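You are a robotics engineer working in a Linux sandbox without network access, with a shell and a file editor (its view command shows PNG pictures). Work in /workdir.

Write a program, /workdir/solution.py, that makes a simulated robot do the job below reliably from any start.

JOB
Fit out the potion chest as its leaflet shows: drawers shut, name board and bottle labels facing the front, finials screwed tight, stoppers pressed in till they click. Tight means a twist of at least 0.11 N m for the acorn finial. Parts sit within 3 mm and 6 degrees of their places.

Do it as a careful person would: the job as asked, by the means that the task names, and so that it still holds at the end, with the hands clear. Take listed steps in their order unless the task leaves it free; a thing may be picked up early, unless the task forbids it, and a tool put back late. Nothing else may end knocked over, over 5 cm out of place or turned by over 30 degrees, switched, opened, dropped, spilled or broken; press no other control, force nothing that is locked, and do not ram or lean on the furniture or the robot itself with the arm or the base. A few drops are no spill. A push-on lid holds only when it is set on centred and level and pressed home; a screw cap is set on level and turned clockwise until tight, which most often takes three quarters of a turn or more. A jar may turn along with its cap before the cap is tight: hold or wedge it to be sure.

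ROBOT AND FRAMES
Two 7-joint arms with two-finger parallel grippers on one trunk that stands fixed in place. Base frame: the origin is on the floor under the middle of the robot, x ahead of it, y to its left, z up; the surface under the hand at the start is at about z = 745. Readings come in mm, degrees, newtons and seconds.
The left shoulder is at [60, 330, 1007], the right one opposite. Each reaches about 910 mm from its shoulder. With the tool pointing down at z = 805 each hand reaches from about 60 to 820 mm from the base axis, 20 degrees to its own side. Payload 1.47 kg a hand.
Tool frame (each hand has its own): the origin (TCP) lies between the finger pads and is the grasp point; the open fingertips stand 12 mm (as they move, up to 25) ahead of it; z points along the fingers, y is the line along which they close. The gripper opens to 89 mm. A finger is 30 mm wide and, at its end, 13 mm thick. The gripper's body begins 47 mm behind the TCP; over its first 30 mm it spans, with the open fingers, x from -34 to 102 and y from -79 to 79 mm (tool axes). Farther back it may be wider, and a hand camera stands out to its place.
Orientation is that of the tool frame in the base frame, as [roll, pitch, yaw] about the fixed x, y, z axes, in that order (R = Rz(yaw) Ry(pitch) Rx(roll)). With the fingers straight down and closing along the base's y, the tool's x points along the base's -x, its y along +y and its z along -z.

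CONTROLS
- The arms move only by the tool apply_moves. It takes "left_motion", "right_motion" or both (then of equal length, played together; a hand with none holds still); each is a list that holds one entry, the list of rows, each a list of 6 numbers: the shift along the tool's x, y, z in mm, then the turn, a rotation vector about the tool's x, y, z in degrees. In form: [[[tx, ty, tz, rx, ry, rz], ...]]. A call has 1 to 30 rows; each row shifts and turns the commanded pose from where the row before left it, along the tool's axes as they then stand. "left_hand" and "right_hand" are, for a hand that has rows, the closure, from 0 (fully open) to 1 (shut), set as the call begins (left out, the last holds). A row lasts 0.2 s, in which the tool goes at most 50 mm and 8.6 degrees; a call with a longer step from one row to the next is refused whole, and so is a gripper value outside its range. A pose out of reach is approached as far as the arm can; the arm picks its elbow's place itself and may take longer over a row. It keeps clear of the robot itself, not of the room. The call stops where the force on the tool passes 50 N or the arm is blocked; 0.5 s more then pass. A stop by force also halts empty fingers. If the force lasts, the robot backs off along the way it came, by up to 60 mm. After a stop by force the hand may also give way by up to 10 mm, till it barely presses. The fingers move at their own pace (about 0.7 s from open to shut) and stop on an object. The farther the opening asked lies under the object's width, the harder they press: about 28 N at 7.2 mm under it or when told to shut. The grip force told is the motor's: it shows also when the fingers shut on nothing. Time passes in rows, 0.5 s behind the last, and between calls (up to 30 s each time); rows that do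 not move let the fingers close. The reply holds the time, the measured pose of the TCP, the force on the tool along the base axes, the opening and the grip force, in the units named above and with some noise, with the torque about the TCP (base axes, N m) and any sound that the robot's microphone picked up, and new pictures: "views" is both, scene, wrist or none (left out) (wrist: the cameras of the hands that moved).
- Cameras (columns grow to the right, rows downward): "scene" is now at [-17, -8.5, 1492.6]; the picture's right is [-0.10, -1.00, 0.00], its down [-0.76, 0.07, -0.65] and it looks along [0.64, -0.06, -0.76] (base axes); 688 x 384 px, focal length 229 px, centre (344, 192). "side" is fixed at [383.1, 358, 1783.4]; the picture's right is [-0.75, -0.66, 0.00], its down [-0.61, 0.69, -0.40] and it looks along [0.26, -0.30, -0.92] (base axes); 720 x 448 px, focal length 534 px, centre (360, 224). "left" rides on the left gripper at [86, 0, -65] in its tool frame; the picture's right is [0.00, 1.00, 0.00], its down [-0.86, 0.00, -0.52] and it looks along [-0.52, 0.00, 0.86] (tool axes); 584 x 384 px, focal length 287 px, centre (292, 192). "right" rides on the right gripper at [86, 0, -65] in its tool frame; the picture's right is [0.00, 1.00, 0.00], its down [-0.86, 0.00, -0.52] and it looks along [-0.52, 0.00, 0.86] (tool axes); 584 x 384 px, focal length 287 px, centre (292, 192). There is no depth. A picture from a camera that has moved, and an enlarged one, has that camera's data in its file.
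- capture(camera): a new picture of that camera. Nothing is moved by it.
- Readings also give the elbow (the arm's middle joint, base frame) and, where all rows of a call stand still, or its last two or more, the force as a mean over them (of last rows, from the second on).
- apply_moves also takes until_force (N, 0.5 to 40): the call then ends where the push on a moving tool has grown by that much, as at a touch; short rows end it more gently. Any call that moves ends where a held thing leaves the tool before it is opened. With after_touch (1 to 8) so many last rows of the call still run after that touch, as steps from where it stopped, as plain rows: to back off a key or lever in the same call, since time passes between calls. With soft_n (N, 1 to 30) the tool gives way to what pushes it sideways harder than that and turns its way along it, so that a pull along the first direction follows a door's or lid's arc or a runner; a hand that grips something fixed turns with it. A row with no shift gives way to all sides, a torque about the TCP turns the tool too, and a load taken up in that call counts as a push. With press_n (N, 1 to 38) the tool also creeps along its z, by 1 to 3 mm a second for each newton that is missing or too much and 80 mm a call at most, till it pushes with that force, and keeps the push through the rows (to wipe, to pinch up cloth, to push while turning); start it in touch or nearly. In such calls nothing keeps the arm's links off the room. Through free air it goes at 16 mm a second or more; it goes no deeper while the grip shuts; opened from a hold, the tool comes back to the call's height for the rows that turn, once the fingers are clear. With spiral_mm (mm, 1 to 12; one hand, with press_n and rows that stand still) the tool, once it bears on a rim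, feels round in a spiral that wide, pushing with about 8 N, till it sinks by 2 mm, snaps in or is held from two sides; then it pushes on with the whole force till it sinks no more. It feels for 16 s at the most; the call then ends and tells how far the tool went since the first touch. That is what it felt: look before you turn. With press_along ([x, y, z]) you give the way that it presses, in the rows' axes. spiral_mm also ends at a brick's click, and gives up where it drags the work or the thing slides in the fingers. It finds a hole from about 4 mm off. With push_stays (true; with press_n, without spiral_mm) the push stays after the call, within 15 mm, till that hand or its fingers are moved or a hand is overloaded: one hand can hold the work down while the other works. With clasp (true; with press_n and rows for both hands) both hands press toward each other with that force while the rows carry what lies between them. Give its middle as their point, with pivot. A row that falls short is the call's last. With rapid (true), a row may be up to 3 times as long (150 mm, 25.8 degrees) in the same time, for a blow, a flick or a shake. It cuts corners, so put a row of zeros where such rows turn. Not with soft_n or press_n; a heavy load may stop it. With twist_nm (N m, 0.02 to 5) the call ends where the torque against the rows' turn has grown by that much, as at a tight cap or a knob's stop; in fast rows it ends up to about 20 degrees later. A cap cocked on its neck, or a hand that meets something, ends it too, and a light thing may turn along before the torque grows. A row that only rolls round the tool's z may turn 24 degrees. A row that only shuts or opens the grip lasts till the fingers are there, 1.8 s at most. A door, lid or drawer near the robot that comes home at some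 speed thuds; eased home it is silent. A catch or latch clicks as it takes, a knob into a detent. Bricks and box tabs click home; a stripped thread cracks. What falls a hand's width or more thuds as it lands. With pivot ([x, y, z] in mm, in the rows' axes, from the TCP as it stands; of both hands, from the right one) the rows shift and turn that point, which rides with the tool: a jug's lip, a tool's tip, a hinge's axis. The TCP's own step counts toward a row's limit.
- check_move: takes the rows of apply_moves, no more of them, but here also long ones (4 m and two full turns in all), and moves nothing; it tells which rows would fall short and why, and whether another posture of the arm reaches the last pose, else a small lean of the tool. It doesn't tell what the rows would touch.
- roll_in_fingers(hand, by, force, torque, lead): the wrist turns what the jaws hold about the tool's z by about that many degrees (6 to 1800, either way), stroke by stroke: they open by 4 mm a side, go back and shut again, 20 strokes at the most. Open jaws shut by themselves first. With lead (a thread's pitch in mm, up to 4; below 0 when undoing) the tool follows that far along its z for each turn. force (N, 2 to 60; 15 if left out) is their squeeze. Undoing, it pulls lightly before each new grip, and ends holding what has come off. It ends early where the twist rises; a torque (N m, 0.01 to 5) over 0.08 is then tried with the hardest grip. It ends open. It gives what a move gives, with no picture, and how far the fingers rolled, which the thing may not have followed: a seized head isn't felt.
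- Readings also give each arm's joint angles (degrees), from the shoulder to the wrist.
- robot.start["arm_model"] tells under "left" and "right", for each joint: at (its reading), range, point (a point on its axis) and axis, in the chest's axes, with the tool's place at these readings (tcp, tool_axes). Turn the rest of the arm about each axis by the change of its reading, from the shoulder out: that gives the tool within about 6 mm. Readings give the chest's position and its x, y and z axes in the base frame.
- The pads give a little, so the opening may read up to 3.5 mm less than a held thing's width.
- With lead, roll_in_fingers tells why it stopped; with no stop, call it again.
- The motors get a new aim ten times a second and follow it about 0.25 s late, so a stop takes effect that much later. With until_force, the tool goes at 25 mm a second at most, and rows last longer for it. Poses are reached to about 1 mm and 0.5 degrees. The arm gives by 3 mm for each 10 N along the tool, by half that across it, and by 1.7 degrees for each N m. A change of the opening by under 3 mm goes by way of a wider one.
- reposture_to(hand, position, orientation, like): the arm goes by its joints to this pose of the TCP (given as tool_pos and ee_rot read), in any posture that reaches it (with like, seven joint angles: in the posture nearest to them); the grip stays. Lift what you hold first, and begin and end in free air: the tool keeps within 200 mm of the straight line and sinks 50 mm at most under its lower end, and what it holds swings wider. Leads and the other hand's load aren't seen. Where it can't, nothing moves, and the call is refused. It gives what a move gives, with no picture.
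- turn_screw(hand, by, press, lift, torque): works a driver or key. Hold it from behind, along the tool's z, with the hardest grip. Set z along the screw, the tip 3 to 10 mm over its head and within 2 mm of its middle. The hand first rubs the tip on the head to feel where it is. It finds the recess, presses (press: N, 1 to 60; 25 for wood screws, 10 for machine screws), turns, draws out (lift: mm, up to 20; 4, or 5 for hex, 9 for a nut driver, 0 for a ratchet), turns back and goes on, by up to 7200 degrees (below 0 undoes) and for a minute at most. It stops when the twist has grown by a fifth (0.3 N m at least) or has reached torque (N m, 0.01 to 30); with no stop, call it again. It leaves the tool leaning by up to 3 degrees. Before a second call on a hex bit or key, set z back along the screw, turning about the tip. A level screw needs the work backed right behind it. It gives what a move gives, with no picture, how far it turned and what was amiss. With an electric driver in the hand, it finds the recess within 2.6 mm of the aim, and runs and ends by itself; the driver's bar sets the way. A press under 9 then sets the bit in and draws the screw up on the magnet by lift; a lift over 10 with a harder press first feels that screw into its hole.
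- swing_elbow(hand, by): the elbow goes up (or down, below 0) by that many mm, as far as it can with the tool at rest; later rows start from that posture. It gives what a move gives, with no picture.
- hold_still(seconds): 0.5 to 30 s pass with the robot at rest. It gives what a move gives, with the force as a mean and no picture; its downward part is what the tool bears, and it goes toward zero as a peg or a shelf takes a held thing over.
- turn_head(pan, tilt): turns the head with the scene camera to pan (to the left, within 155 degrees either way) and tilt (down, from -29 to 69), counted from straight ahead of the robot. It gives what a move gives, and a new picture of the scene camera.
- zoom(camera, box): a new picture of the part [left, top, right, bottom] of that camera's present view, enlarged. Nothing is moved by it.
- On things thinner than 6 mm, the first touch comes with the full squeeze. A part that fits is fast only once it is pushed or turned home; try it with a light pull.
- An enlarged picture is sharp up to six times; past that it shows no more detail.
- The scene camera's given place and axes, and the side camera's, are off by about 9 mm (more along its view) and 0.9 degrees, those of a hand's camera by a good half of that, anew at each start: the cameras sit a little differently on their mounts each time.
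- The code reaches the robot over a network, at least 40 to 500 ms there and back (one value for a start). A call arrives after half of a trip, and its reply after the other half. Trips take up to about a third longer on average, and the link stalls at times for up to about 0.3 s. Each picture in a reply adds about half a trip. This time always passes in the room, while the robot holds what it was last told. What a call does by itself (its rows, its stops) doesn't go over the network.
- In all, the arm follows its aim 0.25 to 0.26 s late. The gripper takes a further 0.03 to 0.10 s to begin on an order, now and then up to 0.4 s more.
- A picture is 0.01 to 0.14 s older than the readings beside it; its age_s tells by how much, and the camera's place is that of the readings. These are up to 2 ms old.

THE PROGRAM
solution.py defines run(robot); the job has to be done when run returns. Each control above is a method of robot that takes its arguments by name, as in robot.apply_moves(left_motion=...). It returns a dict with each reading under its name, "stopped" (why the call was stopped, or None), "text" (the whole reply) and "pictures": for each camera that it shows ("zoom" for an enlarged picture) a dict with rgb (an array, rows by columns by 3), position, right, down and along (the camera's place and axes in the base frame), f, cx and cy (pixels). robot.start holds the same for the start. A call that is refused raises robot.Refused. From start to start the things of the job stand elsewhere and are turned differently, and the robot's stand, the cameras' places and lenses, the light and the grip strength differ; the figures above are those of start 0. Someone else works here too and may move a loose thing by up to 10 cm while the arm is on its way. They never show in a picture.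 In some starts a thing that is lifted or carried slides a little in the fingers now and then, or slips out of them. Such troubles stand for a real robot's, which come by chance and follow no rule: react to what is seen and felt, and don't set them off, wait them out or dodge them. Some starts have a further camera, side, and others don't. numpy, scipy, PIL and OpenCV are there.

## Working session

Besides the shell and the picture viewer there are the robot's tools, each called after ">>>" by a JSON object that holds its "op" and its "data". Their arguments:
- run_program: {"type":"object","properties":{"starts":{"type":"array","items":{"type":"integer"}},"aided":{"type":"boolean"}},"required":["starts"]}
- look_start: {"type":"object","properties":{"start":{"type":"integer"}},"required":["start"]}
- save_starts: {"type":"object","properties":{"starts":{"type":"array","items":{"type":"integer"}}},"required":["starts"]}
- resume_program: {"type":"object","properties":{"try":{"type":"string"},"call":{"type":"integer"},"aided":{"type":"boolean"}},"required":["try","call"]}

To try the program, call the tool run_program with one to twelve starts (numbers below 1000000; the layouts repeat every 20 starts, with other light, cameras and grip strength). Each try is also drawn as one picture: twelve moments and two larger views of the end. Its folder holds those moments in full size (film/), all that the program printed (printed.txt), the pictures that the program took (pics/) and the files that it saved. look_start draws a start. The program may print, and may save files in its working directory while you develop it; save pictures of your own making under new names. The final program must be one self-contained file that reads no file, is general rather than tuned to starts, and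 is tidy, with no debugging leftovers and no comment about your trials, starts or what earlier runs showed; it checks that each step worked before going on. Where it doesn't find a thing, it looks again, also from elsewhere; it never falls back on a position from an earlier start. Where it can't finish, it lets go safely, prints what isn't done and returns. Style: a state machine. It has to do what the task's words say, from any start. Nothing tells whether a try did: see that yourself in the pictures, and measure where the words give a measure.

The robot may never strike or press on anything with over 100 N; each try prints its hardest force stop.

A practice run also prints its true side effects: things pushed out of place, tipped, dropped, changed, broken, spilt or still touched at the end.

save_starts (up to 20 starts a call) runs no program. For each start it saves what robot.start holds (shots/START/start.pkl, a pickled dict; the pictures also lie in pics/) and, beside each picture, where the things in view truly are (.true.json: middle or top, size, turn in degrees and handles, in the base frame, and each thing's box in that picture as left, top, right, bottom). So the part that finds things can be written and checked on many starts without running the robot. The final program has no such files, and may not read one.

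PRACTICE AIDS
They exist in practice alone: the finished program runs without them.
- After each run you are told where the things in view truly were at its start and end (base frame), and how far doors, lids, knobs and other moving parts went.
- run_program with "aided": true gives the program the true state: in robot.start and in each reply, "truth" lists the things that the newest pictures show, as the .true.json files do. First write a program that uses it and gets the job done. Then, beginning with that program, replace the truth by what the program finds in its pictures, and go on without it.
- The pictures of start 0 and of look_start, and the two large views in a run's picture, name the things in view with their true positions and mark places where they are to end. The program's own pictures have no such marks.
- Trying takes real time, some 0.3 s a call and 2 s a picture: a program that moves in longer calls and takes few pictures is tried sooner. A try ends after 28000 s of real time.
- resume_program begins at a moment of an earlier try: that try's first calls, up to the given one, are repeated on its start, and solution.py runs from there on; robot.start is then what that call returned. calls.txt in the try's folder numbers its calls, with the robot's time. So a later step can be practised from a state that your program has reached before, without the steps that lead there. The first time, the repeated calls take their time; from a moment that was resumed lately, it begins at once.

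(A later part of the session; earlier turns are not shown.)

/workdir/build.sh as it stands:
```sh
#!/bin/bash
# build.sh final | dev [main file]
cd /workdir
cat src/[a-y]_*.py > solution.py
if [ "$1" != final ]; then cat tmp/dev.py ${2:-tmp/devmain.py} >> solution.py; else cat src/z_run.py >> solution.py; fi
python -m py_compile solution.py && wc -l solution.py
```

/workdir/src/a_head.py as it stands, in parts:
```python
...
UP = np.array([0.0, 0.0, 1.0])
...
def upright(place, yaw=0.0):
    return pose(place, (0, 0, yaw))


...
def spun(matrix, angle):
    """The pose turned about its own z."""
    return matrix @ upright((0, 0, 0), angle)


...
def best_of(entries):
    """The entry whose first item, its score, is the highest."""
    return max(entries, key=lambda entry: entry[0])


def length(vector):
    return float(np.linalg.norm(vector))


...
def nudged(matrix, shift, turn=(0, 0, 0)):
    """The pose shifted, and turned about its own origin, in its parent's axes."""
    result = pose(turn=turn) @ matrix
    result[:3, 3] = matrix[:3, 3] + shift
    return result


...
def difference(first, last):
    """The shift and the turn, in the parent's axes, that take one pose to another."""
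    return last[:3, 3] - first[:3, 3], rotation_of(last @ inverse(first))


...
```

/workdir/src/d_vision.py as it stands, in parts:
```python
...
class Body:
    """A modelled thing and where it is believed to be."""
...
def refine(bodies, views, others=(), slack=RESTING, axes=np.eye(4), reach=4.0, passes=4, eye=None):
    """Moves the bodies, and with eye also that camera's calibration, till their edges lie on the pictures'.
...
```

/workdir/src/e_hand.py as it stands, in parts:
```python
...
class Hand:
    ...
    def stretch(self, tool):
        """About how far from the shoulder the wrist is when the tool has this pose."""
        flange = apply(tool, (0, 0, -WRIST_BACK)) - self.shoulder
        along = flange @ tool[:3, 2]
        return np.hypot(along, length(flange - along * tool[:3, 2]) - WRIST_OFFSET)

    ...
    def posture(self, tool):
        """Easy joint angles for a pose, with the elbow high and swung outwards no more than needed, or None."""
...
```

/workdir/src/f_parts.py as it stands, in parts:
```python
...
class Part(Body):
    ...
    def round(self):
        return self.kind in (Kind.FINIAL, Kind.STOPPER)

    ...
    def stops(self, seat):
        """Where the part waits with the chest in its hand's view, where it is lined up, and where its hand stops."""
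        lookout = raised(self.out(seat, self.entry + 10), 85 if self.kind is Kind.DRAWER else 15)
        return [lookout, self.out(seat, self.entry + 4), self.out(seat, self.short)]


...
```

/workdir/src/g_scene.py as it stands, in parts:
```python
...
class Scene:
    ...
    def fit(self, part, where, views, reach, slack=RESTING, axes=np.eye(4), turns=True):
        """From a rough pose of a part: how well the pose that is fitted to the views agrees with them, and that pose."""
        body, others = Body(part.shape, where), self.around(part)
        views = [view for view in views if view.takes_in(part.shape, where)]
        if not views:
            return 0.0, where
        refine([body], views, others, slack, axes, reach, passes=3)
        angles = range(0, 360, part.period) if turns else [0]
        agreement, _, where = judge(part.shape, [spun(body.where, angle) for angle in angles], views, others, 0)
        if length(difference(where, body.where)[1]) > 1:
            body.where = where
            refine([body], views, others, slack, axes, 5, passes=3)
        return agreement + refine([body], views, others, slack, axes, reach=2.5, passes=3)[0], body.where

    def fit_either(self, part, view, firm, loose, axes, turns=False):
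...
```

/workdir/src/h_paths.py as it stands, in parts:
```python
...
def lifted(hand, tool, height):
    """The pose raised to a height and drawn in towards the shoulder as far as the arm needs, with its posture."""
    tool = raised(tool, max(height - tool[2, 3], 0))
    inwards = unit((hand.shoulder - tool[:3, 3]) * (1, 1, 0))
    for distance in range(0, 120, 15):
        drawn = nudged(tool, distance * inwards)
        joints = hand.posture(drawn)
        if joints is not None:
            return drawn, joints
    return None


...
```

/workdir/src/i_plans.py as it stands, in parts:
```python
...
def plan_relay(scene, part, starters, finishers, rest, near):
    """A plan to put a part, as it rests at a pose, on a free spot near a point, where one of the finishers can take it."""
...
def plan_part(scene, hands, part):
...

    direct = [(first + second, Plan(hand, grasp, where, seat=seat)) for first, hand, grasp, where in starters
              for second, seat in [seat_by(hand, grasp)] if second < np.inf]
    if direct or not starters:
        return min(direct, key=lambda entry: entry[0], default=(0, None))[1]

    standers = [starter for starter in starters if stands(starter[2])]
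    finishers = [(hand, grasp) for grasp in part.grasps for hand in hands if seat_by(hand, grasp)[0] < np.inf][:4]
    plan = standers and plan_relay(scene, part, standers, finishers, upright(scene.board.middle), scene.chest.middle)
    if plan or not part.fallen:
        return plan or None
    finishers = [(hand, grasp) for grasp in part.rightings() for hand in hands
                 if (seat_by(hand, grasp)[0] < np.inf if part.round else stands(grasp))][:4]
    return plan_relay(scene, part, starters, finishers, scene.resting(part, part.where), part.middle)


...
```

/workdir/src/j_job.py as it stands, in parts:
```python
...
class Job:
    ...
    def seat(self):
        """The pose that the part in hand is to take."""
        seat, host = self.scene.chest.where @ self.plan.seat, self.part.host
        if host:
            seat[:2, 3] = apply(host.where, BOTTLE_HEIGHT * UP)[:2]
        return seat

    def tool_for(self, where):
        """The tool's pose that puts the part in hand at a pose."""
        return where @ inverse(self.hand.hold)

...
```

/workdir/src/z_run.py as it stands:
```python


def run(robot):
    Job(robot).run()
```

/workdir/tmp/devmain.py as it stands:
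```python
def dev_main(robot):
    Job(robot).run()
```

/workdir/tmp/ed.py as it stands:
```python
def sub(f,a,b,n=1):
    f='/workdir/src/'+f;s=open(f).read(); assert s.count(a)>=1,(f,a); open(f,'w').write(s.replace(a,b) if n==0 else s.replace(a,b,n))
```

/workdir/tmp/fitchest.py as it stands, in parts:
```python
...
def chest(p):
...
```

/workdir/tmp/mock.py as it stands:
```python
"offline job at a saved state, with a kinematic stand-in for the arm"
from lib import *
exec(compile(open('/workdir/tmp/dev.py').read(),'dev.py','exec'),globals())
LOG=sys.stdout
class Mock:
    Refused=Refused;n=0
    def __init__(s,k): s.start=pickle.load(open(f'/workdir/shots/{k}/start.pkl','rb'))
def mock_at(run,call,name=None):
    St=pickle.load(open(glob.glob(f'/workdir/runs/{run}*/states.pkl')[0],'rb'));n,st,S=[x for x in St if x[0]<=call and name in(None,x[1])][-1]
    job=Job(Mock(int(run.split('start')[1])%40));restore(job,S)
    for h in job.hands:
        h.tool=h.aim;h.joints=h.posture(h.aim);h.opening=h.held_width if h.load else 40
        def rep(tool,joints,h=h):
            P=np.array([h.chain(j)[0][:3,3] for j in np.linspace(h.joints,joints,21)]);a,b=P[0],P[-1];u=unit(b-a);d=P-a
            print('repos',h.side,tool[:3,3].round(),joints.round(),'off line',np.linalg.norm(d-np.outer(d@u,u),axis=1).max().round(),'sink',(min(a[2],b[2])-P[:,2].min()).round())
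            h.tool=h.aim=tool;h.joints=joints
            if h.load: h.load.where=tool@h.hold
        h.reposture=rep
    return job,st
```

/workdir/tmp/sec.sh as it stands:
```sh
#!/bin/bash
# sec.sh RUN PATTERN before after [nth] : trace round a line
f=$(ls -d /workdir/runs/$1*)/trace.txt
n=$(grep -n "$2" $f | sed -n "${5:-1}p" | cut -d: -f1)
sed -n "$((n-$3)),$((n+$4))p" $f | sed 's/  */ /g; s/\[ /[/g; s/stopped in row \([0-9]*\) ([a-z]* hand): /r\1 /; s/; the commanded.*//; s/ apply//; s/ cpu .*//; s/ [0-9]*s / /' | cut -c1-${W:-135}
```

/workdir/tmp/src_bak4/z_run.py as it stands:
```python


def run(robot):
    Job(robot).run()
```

View /workdir/tmp/m.png

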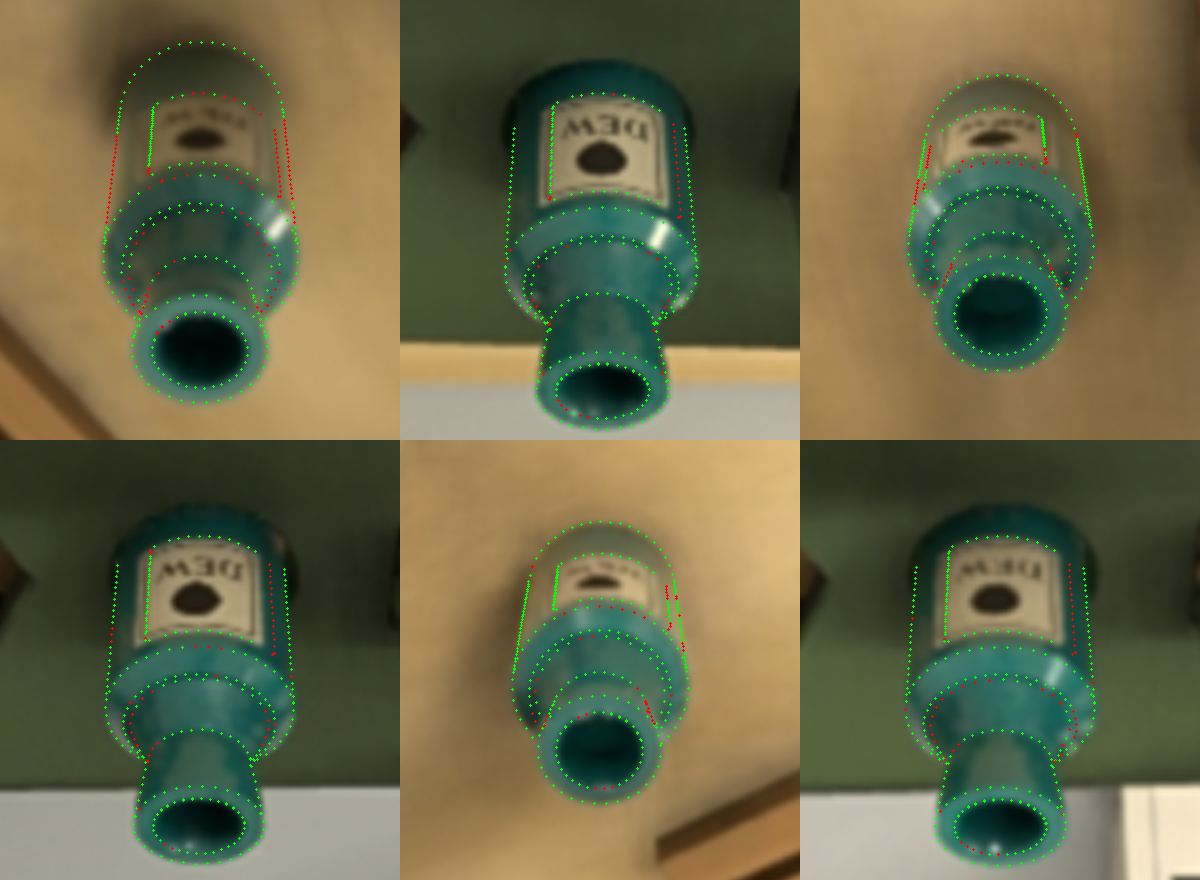

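```bash
cd /workdir/tmp; python - <<'E'
from ed import sub
sub('g_scene.py','''        if length(difference(where, body.where)[1]) > 1:
            body.where = where
            refine([body], views, others, slack, axes, 5, passes=3)
        return agreement + refine([body], views, others, slack, axes, reach=2.5, passes=3)[0], body.where
''','''        # On a round bottle only the label tells the turn, and the label's printed border may pass for its edge.
        bodies = [Body(part.shape, spun(where, angle)) for angle in ((0, -10, 10) if part.period < 30 else [0])]
        share, body = best_of((refine([body], views, others, slack, axes, reach=2.5, passes=3)[0], body) for body in bodies)
        return agreement + share, body.where
''')
E
time python t24.py 8 | tail -5;  python t24.py 7,9,10 | tail -9
```

```text
031_start76 APPROACH 292 0 -10.45162009979785
031_start77 APPROACH 308 0 11.308590848701414
('teal bottle', 'APPROACH') 12 rms [5.5 5.5 5.5 6.2 5.5] max [11.3 10.7 11.3 10.8 10.7]
('teal bottle', 'LIFT') 9 rms [1.4 1.3 1.3 1.1 1.5] max [2.8 2.7 2.8 2.6 2.8]
('teal bottle', 'CHECK') 10 rms [0.6 1.9 0.9 0.3 0.7] max [1.3 6.  1.6 0.7 1.1]
('purple bottle', 'APPROACH') 8 rms [0.7 0.7 0.7 0.7 0.7] max [1.1 1.1 1.1 1.1 1.1]
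('purple bottle', 'LIFT') 7 rms [1.  2.4 2.4 4.  4.9] max [2.3 3.8 3.7 5.1 6.4]
('purple bottle', 'CHECK') 7 rms [0.7 0.6 0.8 0.6 0.9] max [1.1 1.  1.2 0.9 1.4]
('orange bottle', 'APPROACH') 8 rms [1.2 1.2 1.2 1.2 1.2] max [1.7 1.8 1.7 1.8 1.7]
('orange bottle', 'CHECK') 7 rms [1.6 1.7 1.6 1.7 1.4] max [2.3 2.3 2.2 2.4 2.1]
('red bottle', 'APPROACH') 8 rms [0.8 0.8 0.8 0.8 0.8] max [1.5 1.5 1.5 1.5 1.5]
('red bottle', 'LIFT') 6 rms [0.9 1.  1.1 1.2 1.7] max [1.5 1.7 1.5 2.4 2.8]
('red bottle', 'CHECK') 7 rms [0.9 0.8 1.  0.8 1.1] max [1.6 1.4 1.7 1.3 1.9]
('orange bottle', 'LIFT') 7 rms [1.4 1.4 1.5 1.8 1.6] max [2.  2.  2.1 2.8 2.1]
real	1m11.195s
user	1m6.178s
sys	0m3.313s
```

```bash
cd /workdir; W=190 tmp/sec.sh 031_start75 "met something" 7 16 1; echo;  W=190 tmp/sec.sh 031_start75 "met something" 7 14 2; cd tmp; cat > t25.py <<'E'
from mock import *
job,st=mock_at('031_start60',341,'ALIGN');sc=job.scene;h=job.hand
goal=job.tool_for(job.part.stops(job.seat())[0]);print(h.joints,h.posture(goal),goal[:3,3],h.stretch(h.tool),h.stretch(goal))
for z in range(915,1180,20):
    a,b=lifted(h,h.tool,z),lifted(h,goal,z)
    print(z,a and (a[0][:3,3].round(),a[1].round()),b and (b[0][:3,3].round(),b[1].round()))
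E
python t25.py | sed 's/array//g; s/  */ /g'
```

```text
== SET_DOWN call 139 blue drawer left
140 repos l [443.1 95.2 863.7] F [-0.2 0. 0.1] w 56.2 J7 -58.0 
141 capture left [('blue chest d', [443.0, 118.0, 846.0], 0.0, 0)] 
 fit blue drawer 1.88 [-0.05 0.01 0.01] [-0.09 -0.01 0.09] @ [442.94 118.43 846.61] 0.3
 fit blue drawer 1.89 [-0.03 -0.43 0.61] [-0.17 -0.07 0.09] @ [442.97 117.99 847.21] 0.3
 hold [-0.01 0.05 -0.01] [0.01 0.09 -0.09] true-est [0.43 -0.05 0.61] 0 0
142 l [442.8 95.8 789.9] F [0.4 -0.1 0.2] w 56.2 J7 -57.9 3.0 ['r15 TOUCH
 TROUBLE the blue drawer met something on its way down
== RECOVER call 142 blue drawer left
143 l [442.5 95.7 850.2] F [0. 0.2 0.4] w 56.2 J7 -58.1 12 
== CHOOSE call 143 blue drawer left
== SET_DOWN call 143 blue drawer left
144 repos l [469.9 103.3 868.2] F [0.7 0.5 0. ] w 56.2 J7 -1.4 
145 capture left [('blue chest d', [450.0, 115.0, 851.0], 60.0, 0)] 
 fit blue drawer 1.80 [0.04 0.01 0.01] [-0.03 0.01 -0.07] @ [449.85 114.85 851.3 ] 59.8
 fit blue drawer 1.77 [0.03 -0.47 0.66] [-0.14 0.02 0.11] @ [450.27 114.6 851.95] 60.0
 hold [-0.01 -0.04 -0.01] [-0.01 0.03 0.07] true-est [0.05 -0.2 0.3 ] 0 0
 in_sight red bottle 0.15 1.00
146 l [468.8 104.1 794.4] F [0.2 -0.3 -1.1] w 56.2 J7 -1.9 3.0 
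147 l [469.7 102.8 793.3] F [0.7 -0.2 -0.4] w 56.2 J7 -1.8 
148 l [470. 103.8 789.8] F [0. 0.3 0.9] w 56.2 J7 -1.9 3.0 ['r6 TOUCH
149 l [469.6 102.8 790. ] F [-0.2 0.3 0.1] w 66.7 J7 -1.7 
150 l [469.5 103.1 868.5] F [1. -0.1 -0.1] w 66.7 J7 -1.3 
== CHOOSE call 150 blue drawer left

408 repos l [507.7 -171.6 947.8] F [0.3 0.2 -0.1] w 18.1 J7 -23.7 
409 repos l [518.2 -183.7 910.7] F [0.1 -0.5 0.8] w 18.1 J7 -23.5 
410 capture left [('orange potio', [518.0, -183.0, 863.0], -1.0, 0)] 
 fit orange bottle 1.12 [0.08 -0.04 0. ] [0.08 0.03 -2.74] @ [517.97 -182.13 862.56] -2.8
 fit orange bottle 1.13 [0.28 -1. 1.59] [0.84 0.38 -1.83] @ [518.16 -183.1 864.14] -1.9
 hold [0.06 -0.07 -0. ] [-0.02 -0.08 2.74] true-est [0.83 0.24 -0.44] 0 0
411 l [518.2 -182.9 834.5] F [-0.1 -0.6 0.7] w 18.1 J7 -21.3 3.0 ['r15 TOUCH
 TROUBLE the orange bottle met something on its way down
== RECOVER call 411 orange bottle left
412 l [518.3 -182.6 894.2] F [-0.6 0. -1.6] w 18.1 J7 -21.1 12 
== CHOOSE call 412 orange bottle left
== SET_DOWN call 412 orange bottle left
413 repos l [518.2 -182.7 912.2] F [0.9 0.4 -1.5] w 18.1 J7 9.0 
414 capture left [('orange potio', [518.0, -183.0, 867.0], 31.0, 0)] 
 fit orange bottle 1.04 [-0.08 0.08 0. ] [0.01 0.04 2.69] @ [517.92 -182.41 867.06] 32.6
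 fit orange bottle 1.08 [0.32 -1.07 1.95] [0.79 0.44 2.56] @ [518.85 -183.2 869.01] 32.5
 hold [-0.1 0.05 -0. ] [-0.02 -0.03 -2.69] true-est [0.43 0.41 0.06] 0 0
415 l [518.5 -183. 838.5] F [0.2 -0.4 -0.1] w 18.1 J7 6.6 3.0 
416 l [518.4 -183. 834.3] F [-0.9 0.3 0.5] w 18.1 J7 6.6 3.0 ['r8 TOUCH
417 l [518.2 -183.2 834.4] F [0. -0.6 0. ] w 28.5 J7 6.6 
418 l [519.1 -183.5 912.2] F [-0.1 0.4 0.8] w 28.5 J7 6.7 
== CHOOSE call 418 orange bottle left
[ -32.48 38.37 65. 101.02 -42.5 54.39 -160.23] [ 44.49 34.12 0. 77.09 -9.95 60.55 -130.76] [ 557.16 -115.23 937.66] 495.972921158791 577.8432736413667
915 (([625., 116., 915.]), ([ -32., 38., 65., 101., -42., 55., -160.])) (([ 557., -115., 938.]), ([ 44., 34., 0., 77., -10., 61., -131.]))
935 (([625., 116., 935.]), ([ -32., 36., 65., 100., -39., 56., -162.])) (([ 557., -115., 938.]), ([ 44., 34., 0., 77., -10., 61., -131.]))
955 (([625., 116., 955.]), ([ -32., 34., 65., 98., -36., 58., -164.])) (([ 557., -115., 955.]), ([ 45., 34., 0., 75., -10., 63., -131.]))
975 (([625., 116., 975.]), ([ -32., 32., 65., 96., -33., 60., -166.])) (([ 557., -115., 975.]), ([ 45., 33., 0., 72., -9., 66., -132.]))
995 None (([ 557., -115., 995.]), ([ 45., 33., 0., 69., -9., 69., -132.]))
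1015 None (([ 557., -115., 1015.]), ([ 45., 33., 0., 66., -9., 72., -133.]))
1035 None (([ 557., -115., 1035.]), ([ 45., 34., 0., 62., -9., 76., -133.]))
1055 None (([ 557., -115., 1055.]), ([ 45., 35., 0., 57., -9., 80., -134.]))
1075 None (([ 557., -115., 1075.]), ([ 45., 37., 0., 51., -9., 84., -134.]))
1095 None (([ 546., -105., 1095.]), ([ 45., 33., 0., 53., -9., 85., -134.]))
1115 None (([ 546., -105., 1115.]), ([ 45., 36., 0., 45., -9., 91., -135.]))
1135 None (([ 535., -95., 1135.]), ([ 45., 33., 0., 47., -9., 92., -135.]))
1155 None (([ 524., -85., 1155.]), ([ 45., 30., 0., 47., -9., 94., -135.]))
1175 None (([ 512., -75., 1175.]), ([ 46., 28., 0., 47., -9., 97., -136.]))
```

```bash
cd /workdir/tmp; python - <<'E'
from ed import sub
sub('i_plans.py','''    plan = standers and plan_relay(scene, part, standers, finishers, upright(scene.board.middle), scene.chest.middle)
''','''    plan = standers and plan_relay(scene, part, standers, finishers, upright(scene.board.where[:3, 3]), scene.chest.middle)
''')
sub('h_paths.py','''    """The pose raised to a height and drawn in towards the shoulder as far as the arm needs, with its posture."""''','''    """The pose raised to a height, and drawn in to the shoulder or turned as far as the arm needs, with its posture."""''')
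sub('h_paths.py','''    for distance in range(0, 120, 15):
        drawn = nudged(tool, distance * inwards)
''','''    for distance, turn in product(range(0, 120, 15), (0, 8, -8, 16, -16)):
        drawn = nudged(tool, distance * inwards, turn * UP)
''')
E
python t25.py | sed 's/array//g; s/  */ /g' | sed -n '5,9p'; (python tplan.py 0 1 2 3 4 5 6 7 8 9 > a.txt 2>&1 &) ; python tplan.py 10 11 12 13 14 15 16 17 18 19 > b.txt 2>&1; sleep 20; cat a.txt b.txt
```

```text
975 (([625., 116., 975.]), ([ -32., 32., 65., 96., -33., 60., -166.])) (([ 557., -115., 975.]), ([ 45., 33., 0., 72., -9., 66., -132.]))
995 (([625., 116., 995.]), ([ -31., 30., 65., 94., -33., 63., -158.])) (([ 557., -115., 995.]), ([ 45., 33., 0., 69., -9., 69., -132.]))
1015 (([ 625., 116., 1015.]), ([ -30., 29., 65., 92., -31., 65., -159.])) (([ 557., -115., 1015.]), ([ 45., 33., 0., 66., -9., 72., -133.]))
1035 (([ 625., 116., 1035.]), ([ -30., 28., 65., 89., -30., 68., -160.])) (([ 557., -115., 1035.]), ([ 45., 34., 0., 62., -9., 76., -133.]))
1055 (([ 625., 116., 1055.]), ([ -29., 28., 65., 86., -29., 71., -161.])) (([ 557., -115., 1055.]), ([ 45., 35., 0., 57., -9., 80., -134.]))
0 board [574.04   1.14] chest (140,101,0)  l1 r1 r1 drag r8->(140,-20,0) 18s l15 r0 l0(-20,-40,87)> r0 l6 l5 l6 r0 r0 r0 r0 r0 50s
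1 board [ 413. -138.] chest (140,100,0)  r1 r1 r1 r1 r0 r0 l5 r2 r2 r5 r0 r0 r0 r0 29s
2 board [399. -64.] chest (148,119,-154)  drag r1->(140,100,0) 16s r1 r1 r1 r1 r0 r0 l5 r0 r0 r5 l0 r0 r0 r0 47s
3 board [ 468.32 -144.62] chest (140,100,0)  r1 r1 r1 r1 r0 r0 r7 r0 r2 r9 r0 r0 r0 r0 29s
4 board [460.64 -65.33] chest (140,100,0)  r1 r1 r1 r1 r0 r0 l5 r0 r0 r8 r0 r0 r0 r0 31s
5 board [458.32 -42.62] chest (140,102,0)  r1 r1 r1 r1 r0 r0 l5 r0 r5 r7 r0 r0 r0 r0 31s
6 board [467.  10.] chest (150,113,95)  r1 r1 r1 drag r2->(160,100,-0) 25s r7 r0 r0 l6 r0 l6 r5 r0 r0 r0 r0 44s
7 board [ 470.85 -116.2 ] chest (117,105,-105)  drag r1->(140,70,-15) 12s * l1 * r1 l1 r1 r0 r0 r9 r0 r0 r5 r0 r0 r0 r0 39s
8 board [417.  60.] chest (140,102,0)  l1 l1 r1 l0 l0 r0 l6 r0 l5 l6 l0 l0 l0 r0 19s
10 board [574.85  51.8 ] chest (140,104,-0)  l1 l1 l1 drag r1->(160,10,-0) 19s l15 l0 l0(0,0,92)> r0 l6 l6 l6 l6 r0 r0 r0 r0 40s
11 board [413. -97.] chest (140,104,0)  r1 r1 l1 r1 r0 r0 l5 r0 r2 r5 r0 r0 r0 r0 27s
12 board [509. -92.] chest (140,103,0)  drag r0->(160,100,0) 9s r1 r1 r1 r3 r0 r0 r9 r0 r5 r8 r0 r0 r0 r0 35s
13 board [ 468.32 -104.62] chest (140,100,0)  r1 r1 r1 r1 r0 r0 l5 r0 r0 r9 r0 r0 r0 r0 32s
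14 board [417. -90.] chest (140,102,0)  r1 l0 r1 r1 r0 r0 l5 r0 r5 r5 r0 r0 r0 r0 31s
15 board [520.4  -62.62] chest (140,102,0)  l1 r1 l0(-188,-80,91)> r1 r7 r0 r0 r9 r0 l1(100,-0,121)> r1 r5 r0 r0 r0 r0 31s
16 board [422. -15.] chest (140,103,0)  l1 r1 r1 r1 r0 r0 l6 r0 l6 r5 l0 r0 r0 r0 33s
17 board [414.64  47.67] chest (139,100,0)  l1 r1 r1 l0 l0 r0 l6 l0 l0 l6 l0 l0 r0 r0 28s
18 board [523.4   44.38] chest (121,101,-108)  drag r1->(160,55,-0) 10s l1 l1 l1 l15 r0 r0 l6 l6 l5 r5 r0 r0 r0 r0 34s
19 board [414.64 -64.33] chest (141,104,0)  drag r0->(160,85,0) 7s r1 r1 r1 r1 r0 r0 l5 r0 r2 r5 r0 r0 r0 r0 28s
```

```bash
cd /workdir; ./build.sh dev
```

```text
2169 solution.py
```

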